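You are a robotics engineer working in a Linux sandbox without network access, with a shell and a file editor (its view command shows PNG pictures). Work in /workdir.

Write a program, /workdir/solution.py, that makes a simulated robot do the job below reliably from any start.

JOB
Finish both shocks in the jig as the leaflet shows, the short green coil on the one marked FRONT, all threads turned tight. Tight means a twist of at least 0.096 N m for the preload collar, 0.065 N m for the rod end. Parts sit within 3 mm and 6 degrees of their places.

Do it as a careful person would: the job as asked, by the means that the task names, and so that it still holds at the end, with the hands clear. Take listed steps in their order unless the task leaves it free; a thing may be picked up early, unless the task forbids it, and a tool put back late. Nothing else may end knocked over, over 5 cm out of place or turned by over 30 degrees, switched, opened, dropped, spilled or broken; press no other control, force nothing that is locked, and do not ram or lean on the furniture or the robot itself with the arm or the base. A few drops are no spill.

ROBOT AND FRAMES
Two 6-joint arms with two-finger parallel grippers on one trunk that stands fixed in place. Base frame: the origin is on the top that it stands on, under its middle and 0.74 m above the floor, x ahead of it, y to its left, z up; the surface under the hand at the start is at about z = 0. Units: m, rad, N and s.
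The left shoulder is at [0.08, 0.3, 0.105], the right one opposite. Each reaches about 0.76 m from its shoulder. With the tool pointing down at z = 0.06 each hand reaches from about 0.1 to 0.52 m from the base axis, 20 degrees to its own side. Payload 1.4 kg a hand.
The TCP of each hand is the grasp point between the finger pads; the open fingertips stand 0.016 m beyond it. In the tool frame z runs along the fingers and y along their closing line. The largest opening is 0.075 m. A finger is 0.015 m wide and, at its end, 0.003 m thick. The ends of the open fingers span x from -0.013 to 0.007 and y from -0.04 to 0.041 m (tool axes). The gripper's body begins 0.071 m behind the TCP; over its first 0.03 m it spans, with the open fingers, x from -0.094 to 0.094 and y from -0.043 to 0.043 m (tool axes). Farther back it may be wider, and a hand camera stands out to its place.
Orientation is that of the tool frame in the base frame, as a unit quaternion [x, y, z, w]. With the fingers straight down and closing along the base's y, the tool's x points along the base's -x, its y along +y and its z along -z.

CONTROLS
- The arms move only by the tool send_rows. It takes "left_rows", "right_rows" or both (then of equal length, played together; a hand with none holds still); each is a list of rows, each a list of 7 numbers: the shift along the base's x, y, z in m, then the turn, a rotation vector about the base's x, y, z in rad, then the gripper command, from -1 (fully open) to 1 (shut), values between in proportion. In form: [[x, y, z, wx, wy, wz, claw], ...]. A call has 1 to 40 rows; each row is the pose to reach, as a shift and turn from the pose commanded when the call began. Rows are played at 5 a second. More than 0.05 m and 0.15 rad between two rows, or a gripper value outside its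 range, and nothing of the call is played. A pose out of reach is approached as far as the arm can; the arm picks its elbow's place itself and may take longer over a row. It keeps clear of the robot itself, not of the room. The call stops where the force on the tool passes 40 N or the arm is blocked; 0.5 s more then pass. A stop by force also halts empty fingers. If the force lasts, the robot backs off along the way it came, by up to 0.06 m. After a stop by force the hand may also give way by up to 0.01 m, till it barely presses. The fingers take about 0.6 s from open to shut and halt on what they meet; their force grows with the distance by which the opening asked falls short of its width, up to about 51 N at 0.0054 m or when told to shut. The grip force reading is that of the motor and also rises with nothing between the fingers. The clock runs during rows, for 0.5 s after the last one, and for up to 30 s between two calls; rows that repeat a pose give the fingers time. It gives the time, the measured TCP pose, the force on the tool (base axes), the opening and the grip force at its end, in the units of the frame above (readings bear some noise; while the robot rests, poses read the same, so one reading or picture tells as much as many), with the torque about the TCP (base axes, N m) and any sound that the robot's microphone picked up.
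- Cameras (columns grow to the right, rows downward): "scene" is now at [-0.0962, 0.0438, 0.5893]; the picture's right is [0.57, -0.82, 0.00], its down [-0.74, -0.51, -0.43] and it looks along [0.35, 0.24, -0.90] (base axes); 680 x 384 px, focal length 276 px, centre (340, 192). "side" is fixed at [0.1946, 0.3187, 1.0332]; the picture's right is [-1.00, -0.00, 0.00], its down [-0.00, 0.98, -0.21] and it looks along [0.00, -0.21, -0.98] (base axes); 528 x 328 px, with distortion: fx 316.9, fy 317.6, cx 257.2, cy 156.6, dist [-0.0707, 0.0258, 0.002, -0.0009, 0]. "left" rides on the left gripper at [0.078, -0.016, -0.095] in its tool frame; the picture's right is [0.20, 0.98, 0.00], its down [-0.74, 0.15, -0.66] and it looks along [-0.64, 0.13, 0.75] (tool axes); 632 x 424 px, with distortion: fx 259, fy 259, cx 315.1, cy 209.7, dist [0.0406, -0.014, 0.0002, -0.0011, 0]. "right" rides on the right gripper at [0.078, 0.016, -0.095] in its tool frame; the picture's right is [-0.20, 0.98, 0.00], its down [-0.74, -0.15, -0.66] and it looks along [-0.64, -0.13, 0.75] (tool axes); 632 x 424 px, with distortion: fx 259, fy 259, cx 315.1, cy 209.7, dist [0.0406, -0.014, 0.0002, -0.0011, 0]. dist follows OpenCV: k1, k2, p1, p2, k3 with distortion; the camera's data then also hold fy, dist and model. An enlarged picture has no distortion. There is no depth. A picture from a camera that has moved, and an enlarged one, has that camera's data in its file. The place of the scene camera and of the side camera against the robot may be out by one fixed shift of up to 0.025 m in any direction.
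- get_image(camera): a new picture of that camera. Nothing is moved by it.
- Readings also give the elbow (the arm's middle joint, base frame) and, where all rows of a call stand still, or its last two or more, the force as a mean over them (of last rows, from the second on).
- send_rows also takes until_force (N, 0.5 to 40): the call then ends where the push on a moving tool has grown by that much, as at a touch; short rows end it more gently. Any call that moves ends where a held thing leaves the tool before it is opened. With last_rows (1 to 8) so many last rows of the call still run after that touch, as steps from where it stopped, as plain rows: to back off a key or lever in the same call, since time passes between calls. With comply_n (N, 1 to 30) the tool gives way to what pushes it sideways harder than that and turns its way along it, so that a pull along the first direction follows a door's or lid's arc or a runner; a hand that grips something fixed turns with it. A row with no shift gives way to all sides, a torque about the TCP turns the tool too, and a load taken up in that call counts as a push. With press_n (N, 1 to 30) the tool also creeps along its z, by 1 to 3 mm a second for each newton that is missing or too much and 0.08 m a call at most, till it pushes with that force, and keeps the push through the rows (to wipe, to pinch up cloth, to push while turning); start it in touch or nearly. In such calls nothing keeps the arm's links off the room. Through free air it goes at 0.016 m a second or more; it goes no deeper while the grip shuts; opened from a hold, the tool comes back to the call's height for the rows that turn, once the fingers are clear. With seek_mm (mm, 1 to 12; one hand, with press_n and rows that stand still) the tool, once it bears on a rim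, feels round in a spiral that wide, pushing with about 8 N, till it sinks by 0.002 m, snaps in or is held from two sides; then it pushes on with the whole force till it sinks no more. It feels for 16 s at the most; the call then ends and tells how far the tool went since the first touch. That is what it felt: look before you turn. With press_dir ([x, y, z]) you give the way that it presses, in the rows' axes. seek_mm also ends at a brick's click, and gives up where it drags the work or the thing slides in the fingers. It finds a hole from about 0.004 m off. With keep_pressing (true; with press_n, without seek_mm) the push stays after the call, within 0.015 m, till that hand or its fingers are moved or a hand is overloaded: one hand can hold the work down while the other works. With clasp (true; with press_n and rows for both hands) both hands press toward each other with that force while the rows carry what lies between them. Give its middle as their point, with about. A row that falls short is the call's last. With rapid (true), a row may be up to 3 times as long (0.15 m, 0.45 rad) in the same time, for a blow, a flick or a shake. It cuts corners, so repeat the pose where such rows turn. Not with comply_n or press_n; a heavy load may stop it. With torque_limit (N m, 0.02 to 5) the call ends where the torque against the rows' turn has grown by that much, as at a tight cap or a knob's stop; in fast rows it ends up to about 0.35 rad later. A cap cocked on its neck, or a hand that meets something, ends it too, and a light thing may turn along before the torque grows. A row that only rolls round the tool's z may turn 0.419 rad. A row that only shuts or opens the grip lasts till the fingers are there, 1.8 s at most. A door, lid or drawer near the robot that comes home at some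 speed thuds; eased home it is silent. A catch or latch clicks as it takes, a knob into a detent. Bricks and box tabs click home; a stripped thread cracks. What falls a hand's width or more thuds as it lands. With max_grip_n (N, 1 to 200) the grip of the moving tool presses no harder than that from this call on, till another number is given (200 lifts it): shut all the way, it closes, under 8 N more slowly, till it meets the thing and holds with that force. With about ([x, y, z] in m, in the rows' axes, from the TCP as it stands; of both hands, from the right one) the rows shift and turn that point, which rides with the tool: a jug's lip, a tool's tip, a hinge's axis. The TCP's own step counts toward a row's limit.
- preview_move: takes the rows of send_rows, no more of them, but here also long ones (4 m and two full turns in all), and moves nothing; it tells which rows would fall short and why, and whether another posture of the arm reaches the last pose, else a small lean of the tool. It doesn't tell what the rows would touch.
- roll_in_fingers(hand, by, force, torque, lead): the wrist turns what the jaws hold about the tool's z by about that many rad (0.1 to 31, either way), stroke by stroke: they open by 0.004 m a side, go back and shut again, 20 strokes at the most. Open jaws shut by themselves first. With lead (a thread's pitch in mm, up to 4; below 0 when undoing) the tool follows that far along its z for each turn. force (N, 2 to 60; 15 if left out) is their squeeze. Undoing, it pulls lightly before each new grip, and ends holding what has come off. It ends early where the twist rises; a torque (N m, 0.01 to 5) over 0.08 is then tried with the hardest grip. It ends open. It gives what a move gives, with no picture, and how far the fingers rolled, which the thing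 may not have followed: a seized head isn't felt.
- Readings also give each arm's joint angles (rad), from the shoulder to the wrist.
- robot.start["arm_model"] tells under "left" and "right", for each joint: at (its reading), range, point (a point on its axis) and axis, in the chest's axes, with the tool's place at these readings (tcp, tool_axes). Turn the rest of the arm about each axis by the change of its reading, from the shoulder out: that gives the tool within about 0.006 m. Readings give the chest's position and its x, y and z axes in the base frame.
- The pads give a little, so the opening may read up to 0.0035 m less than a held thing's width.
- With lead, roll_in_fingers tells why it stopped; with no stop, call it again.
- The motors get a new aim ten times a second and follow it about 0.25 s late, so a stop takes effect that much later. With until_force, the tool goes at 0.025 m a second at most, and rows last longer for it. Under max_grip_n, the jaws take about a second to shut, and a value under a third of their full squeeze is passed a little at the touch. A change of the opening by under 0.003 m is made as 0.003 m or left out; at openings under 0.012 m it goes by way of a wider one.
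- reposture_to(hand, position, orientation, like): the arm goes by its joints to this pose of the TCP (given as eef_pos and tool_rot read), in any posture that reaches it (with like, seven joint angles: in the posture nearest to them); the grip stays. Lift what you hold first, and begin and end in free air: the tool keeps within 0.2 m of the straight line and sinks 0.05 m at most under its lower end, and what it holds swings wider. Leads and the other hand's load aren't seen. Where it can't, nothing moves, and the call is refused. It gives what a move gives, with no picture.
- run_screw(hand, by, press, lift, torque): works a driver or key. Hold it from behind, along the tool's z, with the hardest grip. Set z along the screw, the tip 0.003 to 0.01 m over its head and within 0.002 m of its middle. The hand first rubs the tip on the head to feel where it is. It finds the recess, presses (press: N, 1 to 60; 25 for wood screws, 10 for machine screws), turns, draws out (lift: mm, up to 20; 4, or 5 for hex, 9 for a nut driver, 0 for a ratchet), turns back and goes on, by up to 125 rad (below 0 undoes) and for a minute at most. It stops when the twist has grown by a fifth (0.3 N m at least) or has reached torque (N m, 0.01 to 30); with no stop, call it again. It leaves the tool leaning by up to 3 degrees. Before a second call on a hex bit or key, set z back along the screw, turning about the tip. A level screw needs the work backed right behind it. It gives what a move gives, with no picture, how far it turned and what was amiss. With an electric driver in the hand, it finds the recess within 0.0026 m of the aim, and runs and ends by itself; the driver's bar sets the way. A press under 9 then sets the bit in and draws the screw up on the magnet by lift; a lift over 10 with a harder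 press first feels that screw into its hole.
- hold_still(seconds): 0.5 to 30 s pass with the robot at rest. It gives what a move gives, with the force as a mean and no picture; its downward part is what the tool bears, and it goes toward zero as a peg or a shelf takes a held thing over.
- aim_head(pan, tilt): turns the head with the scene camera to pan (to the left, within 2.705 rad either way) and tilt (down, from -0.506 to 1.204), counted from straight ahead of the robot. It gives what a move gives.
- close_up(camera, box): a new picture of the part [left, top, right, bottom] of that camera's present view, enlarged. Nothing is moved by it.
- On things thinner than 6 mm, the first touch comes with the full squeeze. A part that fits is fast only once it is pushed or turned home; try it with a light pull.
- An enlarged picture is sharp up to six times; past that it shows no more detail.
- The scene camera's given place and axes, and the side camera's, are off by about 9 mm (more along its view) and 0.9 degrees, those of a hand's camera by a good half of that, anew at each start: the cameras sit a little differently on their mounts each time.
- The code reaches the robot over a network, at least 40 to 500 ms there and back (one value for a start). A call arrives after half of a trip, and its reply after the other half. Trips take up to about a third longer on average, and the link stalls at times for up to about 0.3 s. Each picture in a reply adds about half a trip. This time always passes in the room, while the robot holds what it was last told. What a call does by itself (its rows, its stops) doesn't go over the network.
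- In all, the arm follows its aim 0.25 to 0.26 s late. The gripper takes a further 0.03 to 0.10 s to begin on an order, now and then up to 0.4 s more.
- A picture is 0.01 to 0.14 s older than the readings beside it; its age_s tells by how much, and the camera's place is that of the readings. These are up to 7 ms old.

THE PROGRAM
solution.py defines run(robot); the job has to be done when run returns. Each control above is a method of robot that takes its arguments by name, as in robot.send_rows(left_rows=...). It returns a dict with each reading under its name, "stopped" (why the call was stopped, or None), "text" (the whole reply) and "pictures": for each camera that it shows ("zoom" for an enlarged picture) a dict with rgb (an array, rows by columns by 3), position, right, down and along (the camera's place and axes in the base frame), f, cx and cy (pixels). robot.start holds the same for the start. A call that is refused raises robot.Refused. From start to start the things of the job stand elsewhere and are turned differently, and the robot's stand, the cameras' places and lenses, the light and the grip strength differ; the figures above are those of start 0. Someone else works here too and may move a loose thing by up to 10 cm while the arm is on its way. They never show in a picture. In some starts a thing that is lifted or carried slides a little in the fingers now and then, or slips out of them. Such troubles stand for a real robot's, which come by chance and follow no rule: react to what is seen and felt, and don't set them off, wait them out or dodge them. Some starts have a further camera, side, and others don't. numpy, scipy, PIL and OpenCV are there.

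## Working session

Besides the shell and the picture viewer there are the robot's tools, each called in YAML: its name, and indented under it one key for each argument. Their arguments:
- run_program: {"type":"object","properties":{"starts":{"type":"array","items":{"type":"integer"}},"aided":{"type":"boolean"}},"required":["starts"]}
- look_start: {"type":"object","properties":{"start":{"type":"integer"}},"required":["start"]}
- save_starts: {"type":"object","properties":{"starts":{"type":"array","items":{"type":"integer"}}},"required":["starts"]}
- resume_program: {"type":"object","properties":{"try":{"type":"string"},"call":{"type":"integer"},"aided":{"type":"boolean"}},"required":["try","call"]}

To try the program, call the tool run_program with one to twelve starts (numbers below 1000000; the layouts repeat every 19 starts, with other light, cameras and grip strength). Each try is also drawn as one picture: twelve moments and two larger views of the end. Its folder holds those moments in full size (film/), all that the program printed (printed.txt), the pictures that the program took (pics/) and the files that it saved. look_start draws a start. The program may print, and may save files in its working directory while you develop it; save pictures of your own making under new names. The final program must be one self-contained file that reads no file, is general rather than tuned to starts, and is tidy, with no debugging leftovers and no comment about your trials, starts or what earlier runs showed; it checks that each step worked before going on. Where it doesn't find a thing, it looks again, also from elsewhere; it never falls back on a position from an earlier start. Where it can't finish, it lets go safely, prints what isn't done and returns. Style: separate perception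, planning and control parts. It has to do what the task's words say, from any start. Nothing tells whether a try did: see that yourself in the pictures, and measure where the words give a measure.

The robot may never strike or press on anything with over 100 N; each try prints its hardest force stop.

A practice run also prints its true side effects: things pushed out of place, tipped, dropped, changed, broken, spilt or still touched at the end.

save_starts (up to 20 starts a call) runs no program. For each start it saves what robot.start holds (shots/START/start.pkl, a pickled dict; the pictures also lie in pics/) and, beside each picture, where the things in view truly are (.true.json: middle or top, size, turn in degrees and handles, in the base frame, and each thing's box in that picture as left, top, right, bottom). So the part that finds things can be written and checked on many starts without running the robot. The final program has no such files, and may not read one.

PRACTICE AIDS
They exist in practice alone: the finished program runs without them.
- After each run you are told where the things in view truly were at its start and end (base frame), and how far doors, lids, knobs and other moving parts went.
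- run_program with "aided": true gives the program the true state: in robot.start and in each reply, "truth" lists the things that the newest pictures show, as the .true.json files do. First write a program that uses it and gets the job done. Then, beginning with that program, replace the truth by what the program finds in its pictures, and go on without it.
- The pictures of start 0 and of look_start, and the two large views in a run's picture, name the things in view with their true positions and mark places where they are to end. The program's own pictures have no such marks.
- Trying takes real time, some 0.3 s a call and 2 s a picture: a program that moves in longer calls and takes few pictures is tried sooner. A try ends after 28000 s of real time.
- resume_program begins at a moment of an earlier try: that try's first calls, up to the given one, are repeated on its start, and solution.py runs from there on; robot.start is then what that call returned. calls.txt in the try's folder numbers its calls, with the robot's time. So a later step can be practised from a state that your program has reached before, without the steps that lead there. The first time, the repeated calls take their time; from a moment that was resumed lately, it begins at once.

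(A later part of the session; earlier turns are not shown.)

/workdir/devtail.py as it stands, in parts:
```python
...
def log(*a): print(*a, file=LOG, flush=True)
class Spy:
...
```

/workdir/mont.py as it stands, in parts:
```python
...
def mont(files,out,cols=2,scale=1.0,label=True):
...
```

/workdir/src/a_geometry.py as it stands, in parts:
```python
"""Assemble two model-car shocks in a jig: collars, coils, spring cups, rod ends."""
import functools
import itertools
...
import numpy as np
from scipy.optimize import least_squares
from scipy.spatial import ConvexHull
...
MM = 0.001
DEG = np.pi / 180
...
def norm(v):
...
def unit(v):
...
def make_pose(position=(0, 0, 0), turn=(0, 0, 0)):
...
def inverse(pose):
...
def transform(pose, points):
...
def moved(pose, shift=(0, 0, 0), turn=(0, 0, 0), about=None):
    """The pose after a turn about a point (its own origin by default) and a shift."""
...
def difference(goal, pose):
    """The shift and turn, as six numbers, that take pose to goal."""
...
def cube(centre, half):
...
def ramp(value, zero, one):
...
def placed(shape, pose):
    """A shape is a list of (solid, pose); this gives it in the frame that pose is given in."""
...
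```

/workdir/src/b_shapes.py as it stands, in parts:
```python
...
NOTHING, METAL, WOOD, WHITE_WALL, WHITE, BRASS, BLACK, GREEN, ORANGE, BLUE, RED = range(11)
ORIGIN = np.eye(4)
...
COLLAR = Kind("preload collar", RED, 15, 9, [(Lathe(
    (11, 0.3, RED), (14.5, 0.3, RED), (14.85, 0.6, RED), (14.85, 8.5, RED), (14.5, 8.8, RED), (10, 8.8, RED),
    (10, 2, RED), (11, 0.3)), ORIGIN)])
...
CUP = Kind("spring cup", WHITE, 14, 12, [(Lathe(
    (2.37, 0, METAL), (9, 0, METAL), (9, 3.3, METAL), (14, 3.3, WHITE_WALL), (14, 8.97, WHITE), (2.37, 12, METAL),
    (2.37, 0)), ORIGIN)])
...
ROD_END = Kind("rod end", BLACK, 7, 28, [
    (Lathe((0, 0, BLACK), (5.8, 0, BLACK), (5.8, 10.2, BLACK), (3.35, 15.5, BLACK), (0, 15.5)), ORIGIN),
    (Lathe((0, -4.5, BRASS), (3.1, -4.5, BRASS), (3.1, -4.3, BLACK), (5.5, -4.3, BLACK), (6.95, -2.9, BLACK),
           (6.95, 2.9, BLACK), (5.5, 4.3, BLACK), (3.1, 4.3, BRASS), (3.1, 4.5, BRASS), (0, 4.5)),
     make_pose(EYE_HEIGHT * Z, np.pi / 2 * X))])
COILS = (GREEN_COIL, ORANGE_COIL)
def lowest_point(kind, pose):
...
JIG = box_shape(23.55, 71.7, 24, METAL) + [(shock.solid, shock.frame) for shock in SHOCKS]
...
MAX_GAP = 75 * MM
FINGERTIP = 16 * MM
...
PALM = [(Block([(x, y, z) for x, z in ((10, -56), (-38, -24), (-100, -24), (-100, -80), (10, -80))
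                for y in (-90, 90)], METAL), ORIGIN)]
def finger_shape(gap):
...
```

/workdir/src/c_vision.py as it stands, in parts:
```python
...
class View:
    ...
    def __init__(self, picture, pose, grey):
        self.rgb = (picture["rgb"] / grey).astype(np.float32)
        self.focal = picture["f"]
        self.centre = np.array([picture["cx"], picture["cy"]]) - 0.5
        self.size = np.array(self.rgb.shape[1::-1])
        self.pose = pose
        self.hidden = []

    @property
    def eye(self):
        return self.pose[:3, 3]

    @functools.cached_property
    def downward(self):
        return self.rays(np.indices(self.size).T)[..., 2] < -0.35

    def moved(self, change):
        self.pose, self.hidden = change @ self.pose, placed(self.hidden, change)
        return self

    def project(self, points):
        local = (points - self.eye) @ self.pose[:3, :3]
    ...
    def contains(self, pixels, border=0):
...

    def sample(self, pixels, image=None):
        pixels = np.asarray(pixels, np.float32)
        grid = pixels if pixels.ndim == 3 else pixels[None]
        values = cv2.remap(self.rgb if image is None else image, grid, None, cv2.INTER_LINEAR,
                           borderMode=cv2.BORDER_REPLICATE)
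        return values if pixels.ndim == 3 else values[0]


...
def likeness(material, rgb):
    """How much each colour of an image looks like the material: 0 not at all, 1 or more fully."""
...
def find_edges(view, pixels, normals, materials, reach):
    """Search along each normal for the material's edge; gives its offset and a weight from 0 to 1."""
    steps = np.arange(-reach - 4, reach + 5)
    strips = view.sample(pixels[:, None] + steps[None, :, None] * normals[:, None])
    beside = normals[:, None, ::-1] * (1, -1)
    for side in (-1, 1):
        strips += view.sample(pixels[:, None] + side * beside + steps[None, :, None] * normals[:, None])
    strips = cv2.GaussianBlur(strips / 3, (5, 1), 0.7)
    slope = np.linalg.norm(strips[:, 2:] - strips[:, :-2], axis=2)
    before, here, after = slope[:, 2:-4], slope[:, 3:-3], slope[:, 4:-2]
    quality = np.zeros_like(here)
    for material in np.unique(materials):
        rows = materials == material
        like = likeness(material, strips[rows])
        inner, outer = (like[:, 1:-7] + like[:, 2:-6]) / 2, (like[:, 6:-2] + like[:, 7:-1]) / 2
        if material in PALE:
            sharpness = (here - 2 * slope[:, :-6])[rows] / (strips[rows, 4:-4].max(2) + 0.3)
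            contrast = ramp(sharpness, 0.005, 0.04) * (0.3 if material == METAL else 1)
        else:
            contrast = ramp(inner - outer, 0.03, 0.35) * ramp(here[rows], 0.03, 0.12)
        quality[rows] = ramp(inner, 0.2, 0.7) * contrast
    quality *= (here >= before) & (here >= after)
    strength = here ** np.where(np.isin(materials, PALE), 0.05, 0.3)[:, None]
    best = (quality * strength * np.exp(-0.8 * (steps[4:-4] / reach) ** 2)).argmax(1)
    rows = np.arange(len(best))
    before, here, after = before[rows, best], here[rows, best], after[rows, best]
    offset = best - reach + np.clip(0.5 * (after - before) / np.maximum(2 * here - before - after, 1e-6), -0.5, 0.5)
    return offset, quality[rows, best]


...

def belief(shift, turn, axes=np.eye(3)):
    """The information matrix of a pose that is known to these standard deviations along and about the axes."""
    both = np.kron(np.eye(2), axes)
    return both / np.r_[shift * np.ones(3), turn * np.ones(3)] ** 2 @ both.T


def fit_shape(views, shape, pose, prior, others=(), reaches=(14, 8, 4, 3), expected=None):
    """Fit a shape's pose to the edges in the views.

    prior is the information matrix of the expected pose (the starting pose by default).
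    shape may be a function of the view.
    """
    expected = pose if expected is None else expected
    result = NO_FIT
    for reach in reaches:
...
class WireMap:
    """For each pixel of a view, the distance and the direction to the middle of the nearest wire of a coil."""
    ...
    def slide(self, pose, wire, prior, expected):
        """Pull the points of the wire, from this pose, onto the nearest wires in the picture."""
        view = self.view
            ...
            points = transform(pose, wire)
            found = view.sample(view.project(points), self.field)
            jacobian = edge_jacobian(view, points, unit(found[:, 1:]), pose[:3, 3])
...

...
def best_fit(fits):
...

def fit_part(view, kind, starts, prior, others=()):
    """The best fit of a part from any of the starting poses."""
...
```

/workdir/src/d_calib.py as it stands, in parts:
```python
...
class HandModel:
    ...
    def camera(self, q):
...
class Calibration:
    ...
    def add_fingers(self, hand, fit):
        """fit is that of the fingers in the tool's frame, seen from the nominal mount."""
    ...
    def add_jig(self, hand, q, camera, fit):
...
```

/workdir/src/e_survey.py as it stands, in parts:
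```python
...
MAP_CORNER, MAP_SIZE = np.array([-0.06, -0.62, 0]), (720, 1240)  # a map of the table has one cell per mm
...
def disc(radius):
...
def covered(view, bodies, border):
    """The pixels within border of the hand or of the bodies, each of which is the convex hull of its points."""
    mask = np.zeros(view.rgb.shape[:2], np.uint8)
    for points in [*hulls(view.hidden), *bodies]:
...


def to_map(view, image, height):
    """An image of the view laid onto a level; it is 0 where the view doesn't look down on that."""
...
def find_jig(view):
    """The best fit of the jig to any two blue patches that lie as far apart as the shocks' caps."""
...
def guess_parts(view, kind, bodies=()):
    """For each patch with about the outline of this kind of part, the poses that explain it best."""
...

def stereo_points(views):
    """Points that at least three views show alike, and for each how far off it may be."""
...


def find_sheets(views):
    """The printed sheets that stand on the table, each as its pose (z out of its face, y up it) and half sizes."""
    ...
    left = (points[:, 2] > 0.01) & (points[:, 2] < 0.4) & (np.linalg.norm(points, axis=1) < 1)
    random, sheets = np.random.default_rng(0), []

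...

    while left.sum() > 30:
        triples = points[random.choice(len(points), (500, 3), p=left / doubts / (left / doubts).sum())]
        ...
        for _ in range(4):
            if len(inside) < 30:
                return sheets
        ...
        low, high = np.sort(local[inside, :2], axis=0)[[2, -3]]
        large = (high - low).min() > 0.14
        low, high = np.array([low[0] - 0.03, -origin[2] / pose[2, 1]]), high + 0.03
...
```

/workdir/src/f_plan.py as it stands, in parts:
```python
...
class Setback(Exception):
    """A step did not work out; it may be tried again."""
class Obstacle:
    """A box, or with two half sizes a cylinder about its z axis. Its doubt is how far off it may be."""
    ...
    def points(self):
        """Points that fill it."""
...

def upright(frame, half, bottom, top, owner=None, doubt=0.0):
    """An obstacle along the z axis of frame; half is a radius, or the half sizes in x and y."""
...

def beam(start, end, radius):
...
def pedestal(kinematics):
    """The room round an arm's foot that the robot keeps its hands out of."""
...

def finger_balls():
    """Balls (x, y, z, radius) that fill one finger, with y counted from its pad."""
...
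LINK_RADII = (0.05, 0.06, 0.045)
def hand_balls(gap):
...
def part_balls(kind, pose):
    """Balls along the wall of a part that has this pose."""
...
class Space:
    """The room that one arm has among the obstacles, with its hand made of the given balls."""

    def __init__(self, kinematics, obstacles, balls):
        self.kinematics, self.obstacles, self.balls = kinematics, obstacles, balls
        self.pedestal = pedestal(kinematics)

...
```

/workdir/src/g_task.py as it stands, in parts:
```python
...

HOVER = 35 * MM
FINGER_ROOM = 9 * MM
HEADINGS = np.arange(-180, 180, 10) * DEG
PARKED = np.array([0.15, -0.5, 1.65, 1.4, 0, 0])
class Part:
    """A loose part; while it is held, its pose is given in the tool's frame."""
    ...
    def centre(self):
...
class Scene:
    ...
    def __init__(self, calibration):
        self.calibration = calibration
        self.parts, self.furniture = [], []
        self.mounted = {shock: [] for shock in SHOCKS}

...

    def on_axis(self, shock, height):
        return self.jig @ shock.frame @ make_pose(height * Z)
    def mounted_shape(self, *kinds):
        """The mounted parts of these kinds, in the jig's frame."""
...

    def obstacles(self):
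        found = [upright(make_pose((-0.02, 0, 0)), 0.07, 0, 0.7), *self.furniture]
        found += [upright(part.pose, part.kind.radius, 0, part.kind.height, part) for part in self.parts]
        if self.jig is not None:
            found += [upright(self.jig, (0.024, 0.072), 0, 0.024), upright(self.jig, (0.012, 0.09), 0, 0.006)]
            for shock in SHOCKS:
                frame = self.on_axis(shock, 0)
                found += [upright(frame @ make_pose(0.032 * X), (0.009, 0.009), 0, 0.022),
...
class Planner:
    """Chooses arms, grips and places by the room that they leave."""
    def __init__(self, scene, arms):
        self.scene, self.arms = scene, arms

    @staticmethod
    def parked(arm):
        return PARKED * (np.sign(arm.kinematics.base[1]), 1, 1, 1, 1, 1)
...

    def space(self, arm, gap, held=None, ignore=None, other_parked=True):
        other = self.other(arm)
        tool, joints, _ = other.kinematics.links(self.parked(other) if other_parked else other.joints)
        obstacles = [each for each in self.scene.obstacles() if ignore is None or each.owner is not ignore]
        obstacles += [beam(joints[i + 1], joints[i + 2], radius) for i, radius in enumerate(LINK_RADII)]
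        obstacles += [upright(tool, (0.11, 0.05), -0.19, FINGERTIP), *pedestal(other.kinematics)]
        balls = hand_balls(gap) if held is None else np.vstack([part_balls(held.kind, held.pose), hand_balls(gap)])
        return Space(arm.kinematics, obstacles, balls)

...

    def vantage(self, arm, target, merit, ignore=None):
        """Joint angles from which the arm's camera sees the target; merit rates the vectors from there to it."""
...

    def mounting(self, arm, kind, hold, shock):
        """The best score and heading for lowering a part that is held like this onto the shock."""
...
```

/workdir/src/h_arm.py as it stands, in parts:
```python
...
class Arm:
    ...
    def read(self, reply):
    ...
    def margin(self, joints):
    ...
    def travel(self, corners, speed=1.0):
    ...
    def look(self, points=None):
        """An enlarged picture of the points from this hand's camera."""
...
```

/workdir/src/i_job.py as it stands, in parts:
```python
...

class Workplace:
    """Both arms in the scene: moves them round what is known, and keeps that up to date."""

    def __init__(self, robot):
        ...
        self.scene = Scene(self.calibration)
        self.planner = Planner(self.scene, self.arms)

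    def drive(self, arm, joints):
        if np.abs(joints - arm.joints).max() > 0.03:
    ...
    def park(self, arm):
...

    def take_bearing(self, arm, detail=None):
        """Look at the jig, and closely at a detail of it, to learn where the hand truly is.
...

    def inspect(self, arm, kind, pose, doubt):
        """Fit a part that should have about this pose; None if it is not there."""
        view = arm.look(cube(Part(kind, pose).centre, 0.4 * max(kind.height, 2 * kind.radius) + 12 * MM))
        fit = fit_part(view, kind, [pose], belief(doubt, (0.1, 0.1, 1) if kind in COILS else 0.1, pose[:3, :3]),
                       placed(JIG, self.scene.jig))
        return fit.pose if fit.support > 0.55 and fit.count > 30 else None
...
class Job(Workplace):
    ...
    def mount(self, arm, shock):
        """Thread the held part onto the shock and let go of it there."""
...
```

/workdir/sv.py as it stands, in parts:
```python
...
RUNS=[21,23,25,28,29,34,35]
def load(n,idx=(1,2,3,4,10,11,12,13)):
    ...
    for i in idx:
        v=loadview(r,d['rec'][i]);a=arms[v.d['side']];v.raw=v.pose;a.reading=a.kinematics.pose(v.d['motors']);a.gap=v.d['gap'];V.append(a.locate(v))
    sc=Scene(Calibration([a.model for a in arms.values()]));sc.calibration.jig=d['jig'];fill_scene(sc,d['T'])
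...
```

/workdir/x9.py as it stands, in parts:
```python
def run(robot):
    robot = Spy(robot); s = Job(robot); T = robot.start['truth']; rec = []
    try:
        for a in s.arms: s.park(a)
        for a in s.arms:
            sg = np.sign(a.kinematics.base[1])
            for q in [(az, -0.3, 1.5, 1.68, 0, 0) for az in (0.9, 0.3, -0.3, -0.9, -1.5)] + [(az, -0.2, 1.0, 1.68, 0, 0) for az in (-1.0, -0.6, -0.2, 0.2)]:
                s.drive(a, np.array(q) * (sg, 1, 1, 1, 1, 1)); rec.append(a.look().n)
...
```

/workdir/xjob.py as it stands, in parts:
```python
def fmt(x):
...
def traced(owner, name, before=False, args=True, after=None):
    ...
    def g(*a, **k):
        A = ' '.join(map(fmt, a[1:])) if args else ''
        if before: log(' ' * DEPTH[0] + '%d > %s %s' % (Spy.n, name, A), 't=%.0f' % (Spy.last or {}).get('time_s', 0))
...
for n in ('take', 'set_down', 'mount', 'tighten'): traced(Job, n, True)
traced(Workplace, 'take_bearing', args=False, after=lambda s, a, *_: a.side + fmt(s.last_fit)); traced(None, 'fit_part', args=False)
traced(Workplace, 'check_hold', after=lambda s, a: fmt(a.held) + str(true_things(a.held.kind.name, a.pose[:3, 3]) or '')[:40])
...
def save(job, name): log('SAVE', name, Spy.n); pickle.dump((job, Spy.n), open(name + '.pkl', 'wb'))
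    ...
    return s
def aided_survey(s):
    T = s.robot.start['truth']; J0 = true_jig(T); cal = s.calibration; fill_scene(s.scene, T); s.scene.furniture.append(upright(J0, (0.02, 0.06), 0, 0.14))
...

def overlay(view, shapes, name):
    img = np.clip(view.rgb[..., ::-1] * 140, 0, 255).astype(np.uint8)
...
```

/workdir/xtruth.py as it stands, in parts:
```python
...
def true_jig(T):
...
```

```bash
cd /workdir && python3 - <<'E'
def sub(path, *pairs):
    s=open(path).read()
    for a,b in zip(pairs[::2],pairs[1::2]):
        assert a in s,(path,a); s=s.replace(a,b)
    open(path,'w').write(s)
def between(path,a,b,new):
    s=open(path).read(); i=s.index(a); j=s.index(b,i) if b else len(s); open(path,'w').write(s[:i]+new+s[j:])
import inspect
open('ed.py','w').write('''def sub(path, *pairs):
    s=open(path).read()
    for a,b in zip(pairs[::2],pairs[1::2]):
        assert a in s,(path,a); s=s.replace(a,b)
    open(path,'w').write(s)
def between(path,a,b,new):
    s=open(path).read(); i=s.index(a); j=s.index(b,i) if b else len(s); open(path,'w').write(s[:i]+new+s[j:])
''')
sub('src/c_vision.py','''        self.rgb = (picture["rgb"] / grey).astype(np.float32)
''','''        self.raw, self.grey = np.ascontiguousarray(picture["rgb"]), np.float32(grey)
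''','self.rgb.shape[1::-1]','self.raw.shape[1::-1]','''    @property
    def eye(self):''','''    @property
    def rgb(self):
        return self.raw / self.grey

    @property
    def eye(self):''','''        values = cv2.remap(self.rgb if image is None else image, grid, None, cv2.INTER_LINEAR,
                           borderMode=cv2.BORDER_REPLICATE)
''','''        values = cv2.remap(image, grid, None, cv2.INTER_LINEAR, borderMode=cv2.BORDER_REPLICATE)
''','''    strips = view.sample(pixels[:, None] + steps[None, :, None] * normals[:, None])
    beside = normals[:, None, ::-1] * (1, -1)
    for side in (-1, 1):
        strips += view.sample(pixels[:, None] + side * beside + steps[None, :, None] * normals[:, None])
    strips = cv2.GaussianBlur(strips / 3, (5, 1), 0.7)
''','''    lines, beside = pixels[:, None] + steps[:, None] * normals[:, None], normals[:, None, ::-1] * (1, -1)
    strips = sum(sample(view.raw, lines + side * beside) / view.grey for side in (-1, 0, 1))
    strips = cv2.GaussianBlur(strips / 3, (5, 1), 0.7)
''','view.sample(view.project(points), self.field)','sample(self.field, view.project(points)[None])[0]')
between('src/c_vision.py','\n    def sample(self','PALE =','''

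def sample(image, grid):
    return cv2.remap(image, np.float32(grid), None, cv2.INTER_LINEAR, borderMode=cv2.BORDER_REPLICATE)


''')
sub('src/e_survey.py','view.rgb.shape[:2]','view.raw.shape[:2]',
'''def find_sheets(views):''','''def find_sheets(views, jig):''',
'''    random, sheets =''','''    left &= (np.abs(transform(inverse(jig), points)) > (0.04, 0.09, 0.16)).any(1)
    random, sheets =''','left.sum() > 30','left.sum() > 20','len(inside) < 30','len(inside) < 15','.min() > 0.14','.min() > 0.08')
open('src/e_survey.py','a').write('''

def find_clutter(views, masks):
    """Maps of the boards and of the other things that the views show outside the masks, each with a height."""
    wood = [likeness(WOOD, view.rgb) > 0.4 for view in views]
    other = [(likeness(METAL, 0.5 * view.rgb) < 0.7) & ~wooden for view, wooden in zip(views, wood)]

    def agreed(images, height, share):
        votes = sum(to_map(view, (image - share) * ~mask, height) for view, image, mask in zip(views, images, masks))
        return cv2.morphologyEx(np.uint8(votes > 1.5 * (1 - share)), cv2.MORPH_OPEN, disc(5))

    boards = cv2.morphologyEx(agreed(wood, 6 * MM, 0.5), cv2.MORPH_CLOSE, disc(12))
    layers, cells = [(boards, 8 * MM), (cv2.erode(boards, disc(22)), 21 * MM)], np.ones(MAP_SIZE, np.uint8)
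    for bottom, top in itertools.pairwise(np.array([12, 30, 55, 80, 110, 140]) * MM):
        cells = agreed(other, bottom, 0.7) & cv2.dilate(cells, disc(10))
        layers.append((cells, top))
    return [(cells > 0, height) for cells, height in layers if cells.any()]
''')
sub('src/f_plan.py','''def upright(frame''','''class Clutter(Obstacle):
    """Whatever stands on the marked cells of the table's map, up to a height."""

    def __init__(self, cells, height):
        low, high = MAP_CORNER[:2] + MM * np.percentile(np.argwhere(cells), (0, 100), axis=0)
        super().__init__(make_pose((*(low + high) / 2, 0)), (*(high - low) / 2, height))
        self.aside = np.uint8(cv2.distanceTransform(np.uint8(~cells), cv2.DIST_L2, 5).clip(0, 255))

    def distance(self, points):
        cells = np.clip(((points - MAP_CORNER)[..., :2] / MM).round().astype(int), 0, np.subtract(MAP_SIZE, 1))
        return np.hypot(MM * self.aside[cells[..., 0], cells[..., 1]], np.maximum(points[..., 2] - self.half[2], 0))


def upright(frame''','''    def __init__(self, kinematics, obstacles, balls):''','''    def __init__(self, kinematics, obstacles, balls, floor):''',
'''        self.pedestal = pedestal(kinematics)''','''        self.barred_to_hand = [*pedestal(kinematics), upright(ORIGIN, 2, -2, floor)]''','self.pedestal','self.barred_to_hand')
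sub('src/g_task.py','''        self.parts, self.furniture = [], []
''','''        self.parts, self.furniture, self.clutter = [], [], []
        self.limits = np.array([0.45, 0.5, 0.5])  # how far the arms may go ahead, to the left and to the right
        self.floor = 0.14  # the hands stay above this while the table is unknown
''','''    def obstacles(self):
        found =''','''    def obstacles(self):
        walls = [Obstacle(make_pose((limit + 1) * way), (1, 1, 1)) for limit, way in zip(self.limits, (X, Y, -Y))]
        return self.bodies() + self.clutter + walls

    def bodies(self):
        """The things whose shapes are known."""
        found =''','''    def on_axis(self''','''    def missing(self):
        """The kinds of which more are needed than are known."""
        needed = [kind for shock in SHOCKS for kind in shock.seats if kind not in self.mounted[shock]]
        return [kind for kind in dict.fromkeys(needed) if needed.count(kind) > len(self.loose(kind))]

    def loose(self, kind):
        return [part for part in self.parts if part.kind is kind]

    def on_axis(self''','''        self.scene, self.arms = scene, arms
''','''        self.scene, self.arms = scene, arms
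        self.random = np.random.default_rng(0)
''')
between('src/g_task.py','    def space(self','    @staticmethod\n    def rate','''    def space(self, arm, gap, held=None, ignore=None, other_parked=True):
        other = self.other(arm)
        obstacles = [each for each in self.scene.obstacles() if ignore is None or each.owner is not ignore]
        obstacles += limbs(other.kinematics, self.parked(other) if other_parked else other.joints)
        balls = hand_balls(gap) if held is None else np.vstack([part_balls(held.kind, held.pose), hand_balls(gap)])
        return Space(arm.kinematics, obstacles, balls, self.scene.floor)

''')
between('src/g_task.py','    def vantage(self','    def mounting','''    def vantage(self, arm, target, earlier=()):
        """A score and joint angles for a close, steep and open view of the target, unlike the earlier angles."""
        q = self.random.uniform((-1.9, -0.9, 0.5, 0.3, -0.8, -1.7), (1.9, 1, 2.3, 1.75, 0.8, 1.7), (20000, 6))
        cameras = arm.kinematics.pose(q) @ arm.model.mount
        sights = cameras[:, :3, 3] - target
        right, down, ahead = -np.einsum("ni,nij->jn", sights, cameras[:, :3, :3])
        framed = (np.abs(right) < 0.35 * ahead) & (np.abs(down + 0.47 * ahead) < 0.12 * ahead) & (arm.margin(q) > 0.08)
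        q, sights = q[framed], sights[framed]
        if not len(q):
            return -np.inf, None
        other, along = self.other(arm), np.geomspace(0.1, 1, 12)[:, None, None] * sights
        bodies = self.scene.bodies() + limbs(other.kinematics, self.parked(other))
        room = np.min([each.distance(target + along) for each in bodies], axis=0)
        openness = (room / np.minimum(0.4 * np.linalg.norm(along, axis=-1), 0.03)).min(0)
        novelty = np.min([np.linalg.norm(q - each, axis=1) for each in earlier] + [np.full(len(q), 1.5)], axis=0)
        clearance = self.space(arm, MAX_GAP).clearance(q)
        scores = (3 * ramp(openness, -1, 1) + novelty + ramp(unit(sights)[:, 2], 0.4, 0.85) + 10 * clearance
                  - 8 * np.abs(np.linalg.norm(sights, axis=1) - 0.25) - 0.07 * np.abs(q - arm.joints).sum(1))
        scores[(clearance < 0.028) | (openness < -0.5)] = -np.inf
        return scores.max(), q[scores.argmax()]

''')
sub('src/f_plan.py','''def finger_balls''','''def limbs(kinematics, q):
    """An arm as obstacles, from its foot to its hand."""
    tool, joints, _ = kinematics.links(q)
    links = [beam(joints[i + 1], joints[i + 2], radius) for i, radius in enumerate(LINK_RADII)]
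    return [*pedestal(kinematics), *links, upright(tool, (0.11, 0.05), -0.19, FINGERTIP)]


def finger_balls''')
open('src/g_task.py','a').write('''

class Coverage:
    """Places on the table, each weighted by how much it is still worth a look."""

    def __init__(self, centre, spread):
        self.places = np.array(list(itertools.product(np.arange(0, 0.53, 0.025), np.arange(-0.5, 0.51, 0.025), [0.005])))
        self.weights = 1 / (1 + (np.linalg.norm((self.places - centre)[:, :2], axis=1) / spread) ** 4)
        self.nearness = np.exp(-(np.linalg.norm(self.places[:, None] - self.places, axis=2) / 0.08) ** 2)

    def next_target(self):
        """The place round which most is left to see; it counts for less from now on."""
        best = (self.nearness @ self.weights * self.weights ** 0.3).argmax()
        self.weights *= 1 - 0.6 * self.nearness[best]
        return self.places[best]

    def mark(self, view, mask):
        pixels = view.project(self.places)
        shown = view.contains(pixels, 15) & (sample(np.float32(mask), pixels[None])[0] < 0.5)
        self.weights *= 1 - 0.85 * shown * ramp(np.linalg.norm(self.places - view.eye, axis=1), SIGHT, SIGHT - 0.08)
''')
sub('src/g_task.py','HOVER = 35 * MM\n','HOVER = 35 * MM\nSIGHT = 0.45\n')
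between('src/i_job.py','    def take_bearing','    def inspect','''    def visit(self, target, arms, earlier=()):
        """Bring the camera of one of the arms to a view of the target; gives that arm, or None."""
        views = {arm: self.planner.vantage(arm, target, earlier) for arm in arms}
        arm = max(arms, key=lambda each: views[each][0])
        score, joints = views[arm]
        with contextlib.suppress(Setback):
            if score > -np.inf:
                self.park(self.planner.other(arm))
                arm.opening = MAX_GAP
                self.drive(arm, joints)
                return arm
        return None

    def snapshot(self, arm):
        """A wide view, and the bodies of the robot that it may show."""
        other, view = self.planner.other(arm), arm.look()
        robot = limbs(other.kinematics, other.joints) + limbs(arm.kinematics, arm.joints)[:3]
        self.snapshots.append((arm, arm.motors, view, robot))
        return view, robot

    def survey(self):
        """Look over the table: find the jig, learn the arms' errors, and map the parts and what is in the way."""
        scene = self.scene
        for arm in self.arms:
            arm.travel([self.planner.parked(arm)])
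        if not any(self.sweep(offset) for offset in (0, -0.3, -0.15)):
            raise Setback("the jig was not found")
        for arm in self.arms:
            for _ in range(4):
                earlier = [motors for model, motors, *_ in self.calibration.sightings if model is arm.model]
                if self.visit(transform(scene.jig, 0.05 * Z), [arm], earlier):
                    self.add_sighting(*self.sight_jig(arm, scene.jig))
        views = [view.moved(arm.model.camera(motors) @ inverse(view.pose)) for arm, motors, view, _ in self.snapshots]
        scene.furniture = [Obstacle(pose @ make_pose(-0.02 * Z), (*half, 0.02), doubt=3 * MM)
                           for pose, half in find_sheets(views, scene.jig)]
        self.search(scene.jig[:3, 3], 0.3)
        masks = [covered(view, [each.points() for each in scene.bodies() + robot], 3) for *_, view, robot in self.snapshots]
        scene.clutter = [Clutter(*layer) for layer in find_clutter([view for *_, view, _ in self.snapshots], masks)]
        scene.floor, scene.limits[0] = -1, 0.62

    def sweep(self, offset):
        """Swing each arm over the table, well above it, and take pictures; tells whether the jig was found."""
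        sightings = []
        for arm in self.arms:
            finger_views, outward = [], np.sign(arm.kinematics.base[1])
            for azimuth, *pitches, opening in SWEEP:
                arm.opening = opening
                self.drive(arm, np.r_[outward * (azimuth + offset), pitches, 0, 0])
                fit = find_jig(self.snapshot(arm)[0])
                if fit.support > 0.5:
                    sightings.append(self.sight_jig(arm, fit.pose))
                if opening < MAX_GAP:
                    finger_views.append((arm.look(transform(arm.pose, FINGERS_IN_VIEW)), arm.gap))
            self.calibration.add_fingers(arm.model, fit_fingers(finger_views, arm.model.nominal_mount))
            self.park(arm)
        for sighting in sorted(sightings, key=lambda each: -each[-1].support * each[-1].count):
            self.add_sighting(*sighting)
        return self.scene.jig is not None

    @staticmethod
    def sight_jig(arm, pose):
        view = arm.look(transform(pose, cube(0.07 * Z, np.array([0.04, 0.09, 0.085]))))
        return arm.model, arm.motors, view.pose, find_jig(view)

    def add_sighting(self, model, motors, camera, fit):
        off = np.zeros(6) if self.scene.jig is None else difference(fit.pose, self.scene.jig)
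        if fit.support > 0.6 and fit.count > 80 and norm(off[:3]) < 0.08 and norm(off[3:]) < 0.4:
            self.calibration.add_jig(model, motors, camera, fit)

    def search(self, centre, spread, looks=22):
        """Look for the missing parts from one place after another, first within about spread of the centre."""
        scene, coverage, earlier = self.scene, Coverage(centre, spread), []
        for _ in range(2 * looks):
            if not scene.missing() or len(earlier) == looks:
                break
            arm = self.visit(coverage.next_target(), self.arms, earlier)
            if arm:
                earlier.append(arm.joints)
                view, robot = self.snapshot(arm)
                bodies = [each.points() for each in scene.bodies() + robot]
                coverage.mark(view, covered(view, bodies, 10))
                for kind in scene.missing():
                    for guess, *_ in guess_parts(view, kind, bodies):
                        if kind in scene.missing() and norm(guess[:3, 3] - view.eye) < SIGHT:
                            self.examine(arm, Part(kind, guess), bodies)

    def examine(self, arm, guess, bodies):
        """Look closely at what may be a part, and note it in the scene if it is one."""
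        kind, scene = guess.kind, self.scene
        view = arm.look(cube(guess.centre, kind.height / 2 + 15 * MM))
        for fit in recognise(view, kind, bodies, placed(JIG, scene.jig)):
            part = Part(kind, fit.pose)
            if all(norm(part.centre - each.centre) > 12 * MM for each in scene.loose(kind)):
                scene.parts.append(part)
                scene.limits[1:] = np.maximum(scene.limits[1:], 0.08 + part.centre[1] * np.array([1, -1]))

    def take_bearing(self, arm):
        """Look at the jig to learn where the hand truly is; tells whether it was made out."""
        jig = self.scene.jig
        view = arm.look(transform(jig, cube(0.075 * Z, np.array([0.025, 0.07, 0.075]))))
        shape, covers = JIG + self.scene.mounted_shape(COLLAR), placed(self.scene.mounted_shape(*COILS, CUP, ROD_END), jig)
        covers += placed(arm.held.kind.shape, arm.pose @ arm.held.pose) if arm.held else []
        fit = best_fit(fit_shape([view], shape, jig, belief(3 * MM, 0.015), covers, reaches)
                       for reaches in ((10, 6, 3, 3), (28, 18, 10, 6, 3, 3)))
        if fit.support < 0.4 or fit.count < 40:
            return False
        self.calibration.add_jig(arm.model, arm.motors, view.pose, fit)
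        return True

''')
sub('src/i_job.py','''

class Workplace:''','''
SWEEP = [  # outward azimuth, the three pitch joints and the opening of the fingers
    (0.35, -0.3, 1.5, 1.68, MAX_GAP), (-0.25, -0.3, 1.5, 1.68, 0.074), (-0.85, -0.3, 1.5, 1.68, MAX_GAP),
    (-1.4, -0.3, 1.5, 1.68, MAX_GAP), (-1.0, -0.2, 1.1, 1.68, MAX_GAP), (-0.55, -0.2, 1.1, 1.68, MAX_GAP),
    (-0.1, -0.2, 1.1, 1.68, 0.06), (0.35, -0.2, 1.1, 1.68, 0.045)]
FINGERS_IN_VIEW = MM * np.array([(x, y, z) for x, z in ((7, 25), (0, -35)) for y in (-50, 50)])


class Workplace:''','''        self.planner = Planner(self.scene, self.arms)
''','''        self.planner = Planner(self.scene, self.arms)
        self.snapshots = []
''')
sub('src/a_geometry.py','import functools','import contextlib\nimport functools')
sub('src/e_survey.py','''def stereo_points''','''def recognise(view, kind, bodies, others):
    """Fits of the parts of a kind that rest on the table in this enlarged view."""
    for starts in guess_parts(view, kind, bodies):
        fit = fit_part(view, kind, starts, np.array([8, 8, 4]) * MM, 0.25, others)
        if fit.support > 0.6 and fit.count > 30 and -10 * MM < lowest_point(kind, fit.pose) < 25 * MM:
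            yield fit


def stereo_points''')
between('src/c_vision.py','def fit_part',None,'''def fit_part(view, kind, starts, shift, turn, others):
    """The best fit of a part from any of the starting poses, which may be off by about that shift and turn."""
    if kind in COILS:
        wires = WireMap(view, kind)
        return best_fit(wires.fit(start, belief(shift, (turn, turn, 1), start[:3, :3]), others) for start in starts)
    reach = int(np.clip(4 * MM * view.focal / norm(starts[0][:3, 3] - view.eye), 8, 30))
    reaches = reach, reach * 2 // 3, 8, 4, 3, 3
    return best_fit(fit_shape([view], kind.shape, start, belief(shift, turn), others, reaches) for start in starts)


def fit_fingers(views_and_gaps, mount):
    """The fit of the fingers in the tool's frame, taking the camera to sit at mount."""
    gaps = dict(views_and_gaps)
    for view in gaps:
        view.pose, view.hidden = mount, PALM
    return fit_shape(gaps, lambda view: finger_shape(gaps[view]), ORIGIN, belief(5 * MM, 0.007), (), (40, 25, 12, 6, 3, 3))
''')
between('src/c_vision.py','def belief','def fit_shape','''def belief(shift, turn, axes=ORIGIN[:3, :3]):
    """The information matrix of a pose that is known to these standard deviations; the turn is about the axes."""
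    return block_diag(np.eye(3) / np.square(shift), axes / np.square(turn) @ axes.T)


''')
sub('src/a_geometry.py','from scipy.optimize import least_squares','from scipy.linalg import block_diag')
sub('src/i_job.py','''[pose], belief(doubt, (0.1, 0.1, 1) if kind in COILS else 0.1, pose[:3, :3]),
                       placed(JIG''','''[pose], doubt, 0.1, placed(JIG''')
between('xjob.py','def aided_survey','def overlay','')
between('xjob.py','_sot =',None,'')
sub('xjob.py',"traced(Workplace, 'take_bearing', args=False, after=lambda s, a, *_: a.side + fmt(s.last_fit)); traced(None, 'fit_part', args=False)",
"traced(Workplace, 'take_bearing'); traced(None, 'fit_part', args=1); traced(None, 'find_jig'); traced(None, 'fit_fingers', args=False); traced(Workplace, 'visit', args=1); traced(Workplace, 'search', True); traced(Calibration, 'add_jig', args=False, after=lambda s, h, q, c, f: fmt(f) + str((h.play * 1000).round(1)))",
"' '.join(map(fmt, a[1:]))","' '.join(map(fmt, a[1:None if args is True else 2]))")
open('x10.py','w').write('''
def run(robot):
    robot = Spy(robot); s = Job(robot); t0 = time.process_time()
    try: s.survey()
    except Exception: log(traceback.format_exc())
    s.T = robot.start.get('truth'); s.snapshots = [(a.side, m, v.n, v.pose, r) for a, m, v, r in s.snapshots]; save(s, 'survey'); log('cpu', time.process_time() - t0, 't', Spy.last['time_s'])
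''')
E
./mk.sh xtruth.py xjob.py x10.py && cat > t13.py <<'E'
exec(open('sv.py').read())
ims=[]
for n in RUNS[:6]:
    V,sc,arms,d=load(n,(1,2,3,4,5,6,7,8,10,11,12,13,14,15,16,17));pl=Planner(sc,arms);F=sc.furniture;t0=time.time()
    sc.furniture=[Obstacle(pose @ make_pose(-0.02 * Z), (*half, 0.02), doubt=3 * MM) for pose, half in find_sheets(V, sc.jig)]
    M=[covered(v,[o.points() for o in sc.bodies()+limbs(o_.kinematics,pl.parked(o_))],3) for v in V for o_ in [arms[v.d['side']=='left']]]
    L=find_clutter(V,M);im=np.full((*MAP_SIZE,3),255,np.uint8)
    for c,h in L: im[c]=cv2.applyColorMap(np.uint8([[h/0.14*255]]),cv2.COLORMAP_JET)[0,0]
    for O,col in ((F,(0,0,0)),(sc.bodies(),(0,160,0))):
      for o in O: cv2.polylines(im,[cv2.convexHull(np.int32((o.points()-MAP_CORNER)[:,1::-1]*1000))],True,col,2)
    ims.append(im[::-1,::-1]);t1=time.time();print(n,t1-t0,pl.vantage(arms[0],np.array([.2,.3,0])),time.time()-t1)
mont(ims,'v/a.png',3,0.5)
k=arms[0].kinematics
for a in arms:
    a.read(d['start']);print((k.pose(np.linspace(a.joints,pl.parked(a),5))[:,:3,3]*1000).round().tolist())
E
python3 t13.py
```

```text
Traceback (most recent call last):
  File "/workdir/t13.py", line 5, in <module>
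    sc.furniture=[Obstacle(pose @ make_pose(-0.02 * Z), (*half, 0.02), doubt=3 * MM) for pose, half in find_sheets(V, sc.jig)]
                                                                                                       ~~~~~~~~~~~^^^^^^^^^^^
  File "/workdir/src/e_survey.py", line 147, in find_sheets
    points, doubts = stereo_points(views)
                     ~~~~~~~~~~~~~^^^^^^^
  File "/workdir/src/e_survey.py", line 120, in stereo_points
    grey = np.clip(130 * view.rgb.mean(2), 0, 255).astype(np.uint8)
                         ^^^^^^^^
  File "/workdir/src/c_vision.py", line 20, in rgb
    return self.raw / self.grey
           ~~~~~~~~~^~~~~~~~~~~
ValueError: operands could not be broadcast together with shapes (4,4) (3,) 
```

View /workdir/v/a.png

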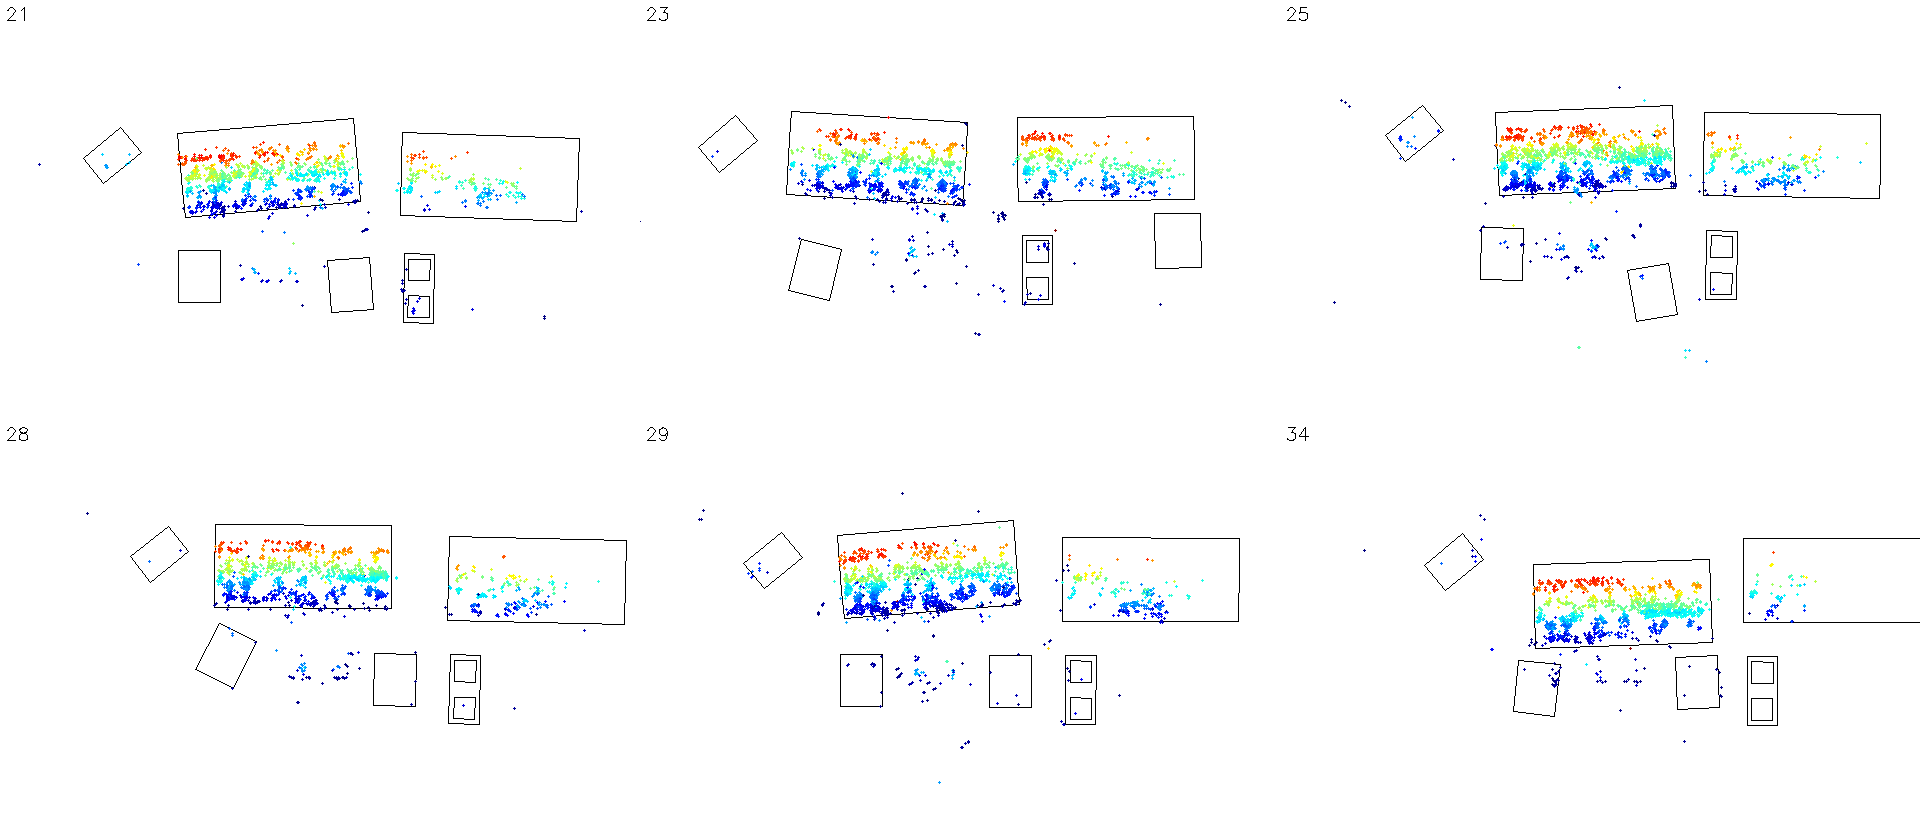

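```bash
cd /workdir && sed -i 's/v.raw=v.pose/v.uncal=v.pose/' sv.py && python3 t13.py
```

```text
21 3.492349863052368 (np.float64(-inf), array([ 1.41, -0.23,  2.18,  1.65,  0.48, -0.35])) 0.04717254638671875
23 3.8088347911834717 (np.float64(-inf), array([ 0.3 , -0.22,  1.86,  1.72,  0.4 ,  1.4 ])) 0.054346561431884766
25 3.066267490386963 (np.float64(-inf), array([-0.11, -0.28,  1.82,  1.53, -0.28, -1.17])) 0.03669309616088867
28 3.279684066772461 (np.float64(-inf), array([-0.11, -0.28,  1.82,  1.53, -0.28, -1.17])) 0.045746803283691406
29 3.544154167175293 (np.float64(-inf), array([ 1.41, -0.23,  2.18,  1.65,  0.48, -0.35])) 0.05128884315490723
34 3.077378034591675 (np.float64(-inf), array([ 1.5 , -0.28,  2.21,  1.6 ,  0.76,  1.57])) 0.05130434036254883
[[392.0, 301.0, 119.0], [369.0, 313.0, 156.0], [340.0, 322.0, 185.0], [309.0, 329.0, 205.0], [279.0, 333.0, 216.0]]
[[298.0, 303.0, 125.0], [297.0, 293.0, 147.0], [294.0, 284.0, 170.0], [288.0, 275.0, 193.0], [279.0, 267.0, 216.0]]
```

View /workdir/v/a.png

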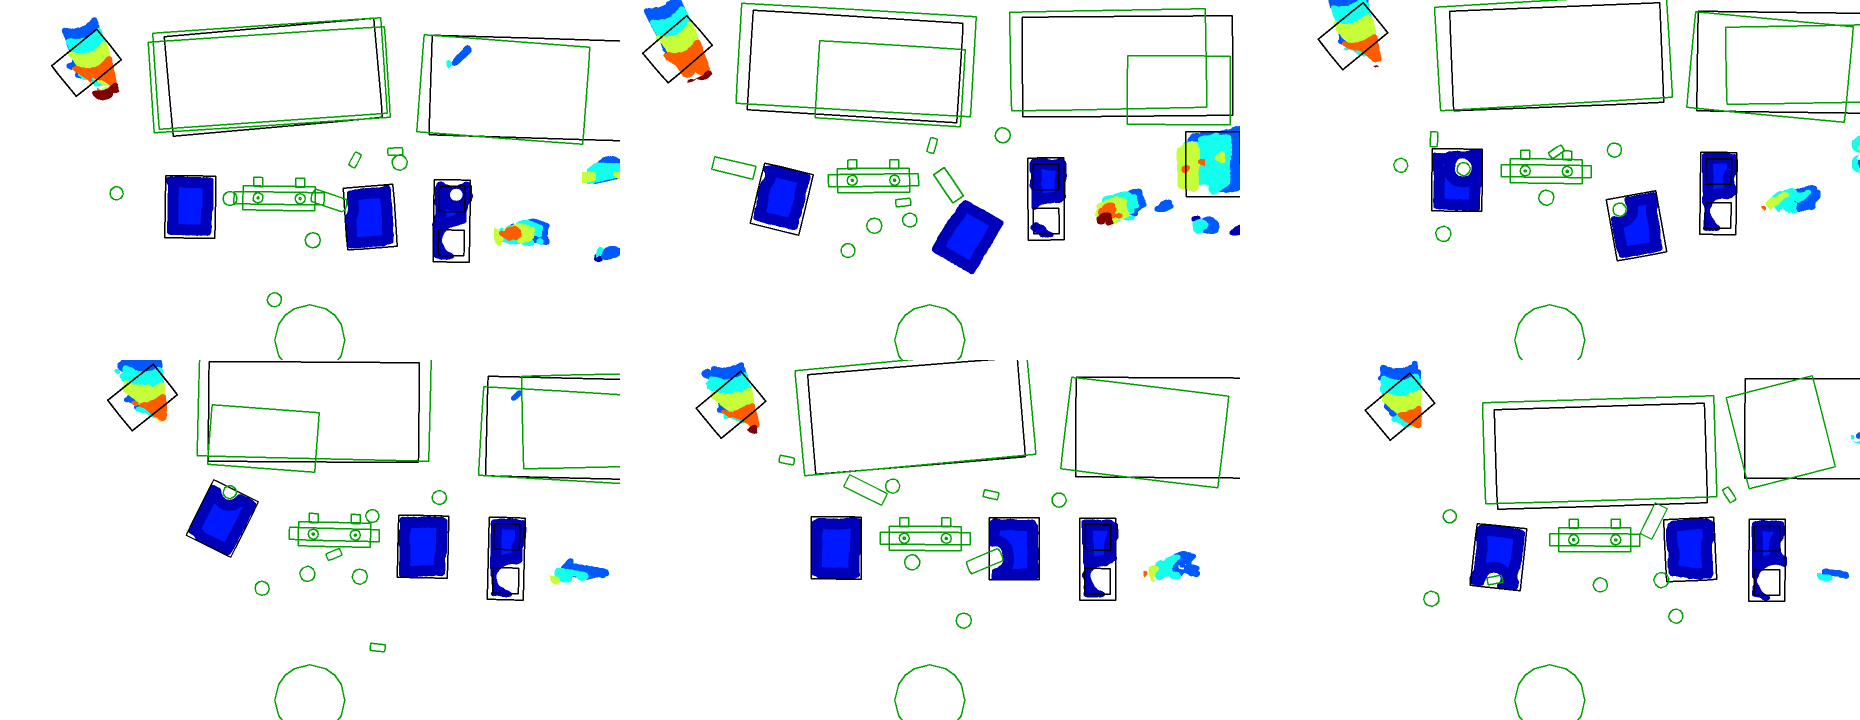

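```bash
cd /workdir && cat > t14.py <<'E'
exec(open('sv.py').read())
ims=[]
for n in (25,28,34,21):
    V,sc,arms,d=load(n,(1,2,3,4,10,11,12,13));A=sc.jig@inverse(true_jig(d['T']))
    for t in d['T']:
        if t['name']=='peg board':
            P=A@make_pose((*t['centre'][:2],0.008),(0,0,t['yaw']*DEG));g=np.mgrid[-80:80:.7,-80:80:.7].T*MM;G=transform(P,np.dstack([g,0*g[...,0]]))
            c=sorted((v for v in V if v.contains(v.project(G[40:-40,40:-40])).all() and (sample(np.float32(covered(v,(),0)),v.project(G[40:-40,40:-40]))).mean()<.1),key=lambda v:norm(v.eye-P[:3,3]))
            for v in c[:2]: ims.append(sample(v.raw,v.project(G))[::-1,:,::-1])
mont(ims,'v/a.png',8,1)
pl=Planner(sc,arms);sc.parts=[]
for x in np.arange(.5,-.01,-.05): print(' '.join('%4.1f'%max(-9,*(pl.vantage(a,np.array([x,y,.005]))[0] for a in arms)) for y in np.arange(.5,-.11,-.05)))
E
python3 t14.py
```

```text
 4.0  3.9  4.4  4.3  4.2 -9.0 -9.0 -9.0 -9.0 -9.0 -9.0 -9.0  0.5
 4.7  4.3  4.8  4.8  4.3  1.5  1.9  2.3  2.7  3.0  3.3  3.7  4.1
 4.4  4.7  4.7  4.9  5.1  5.1  5.1  4.8  5.1  4.8  5.0  4.9  5.2
 4.8  5.0  4.7  4.9  5.2  5.1  5.1  5.0  5.2  5.3  5.1  5.2  5.1
 4.5  5.0  5.2  5.2  4.9  5.2  5.2  4.9  5.2  4.7  5.0  5.4  5.1
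 4.5  4.5  3.8  3.9  4.3  4.5  5.1  5.1  4.8  4.8  4.9  5.1  5.0
 2.6  3.1  3.5  4.0  4.0  4.7  4.7  4.9  5.3  5.4  5.5  5.3  5.3
 2.3  2.9  3.7  4.1  4.2  4.3  4.5  4.9  4.9  5.2  5.2  5.3  5.3
 1.9  1.6  2.2  2.0  2.1  4.3  4.0  4.7  5.3  5.1  4.8  5.1  4.4
 1.8 -0.6 -9.0 -9.0 -9.0 -9.0  3.7  3.3  3.6  4.4  4.4  3.8  5.0
-0.1  0.3 -9.0 -9.0 -9.0 -9.0  3.6  4.1  4.0 -9.0 -9.0 -9.0  3.4
```

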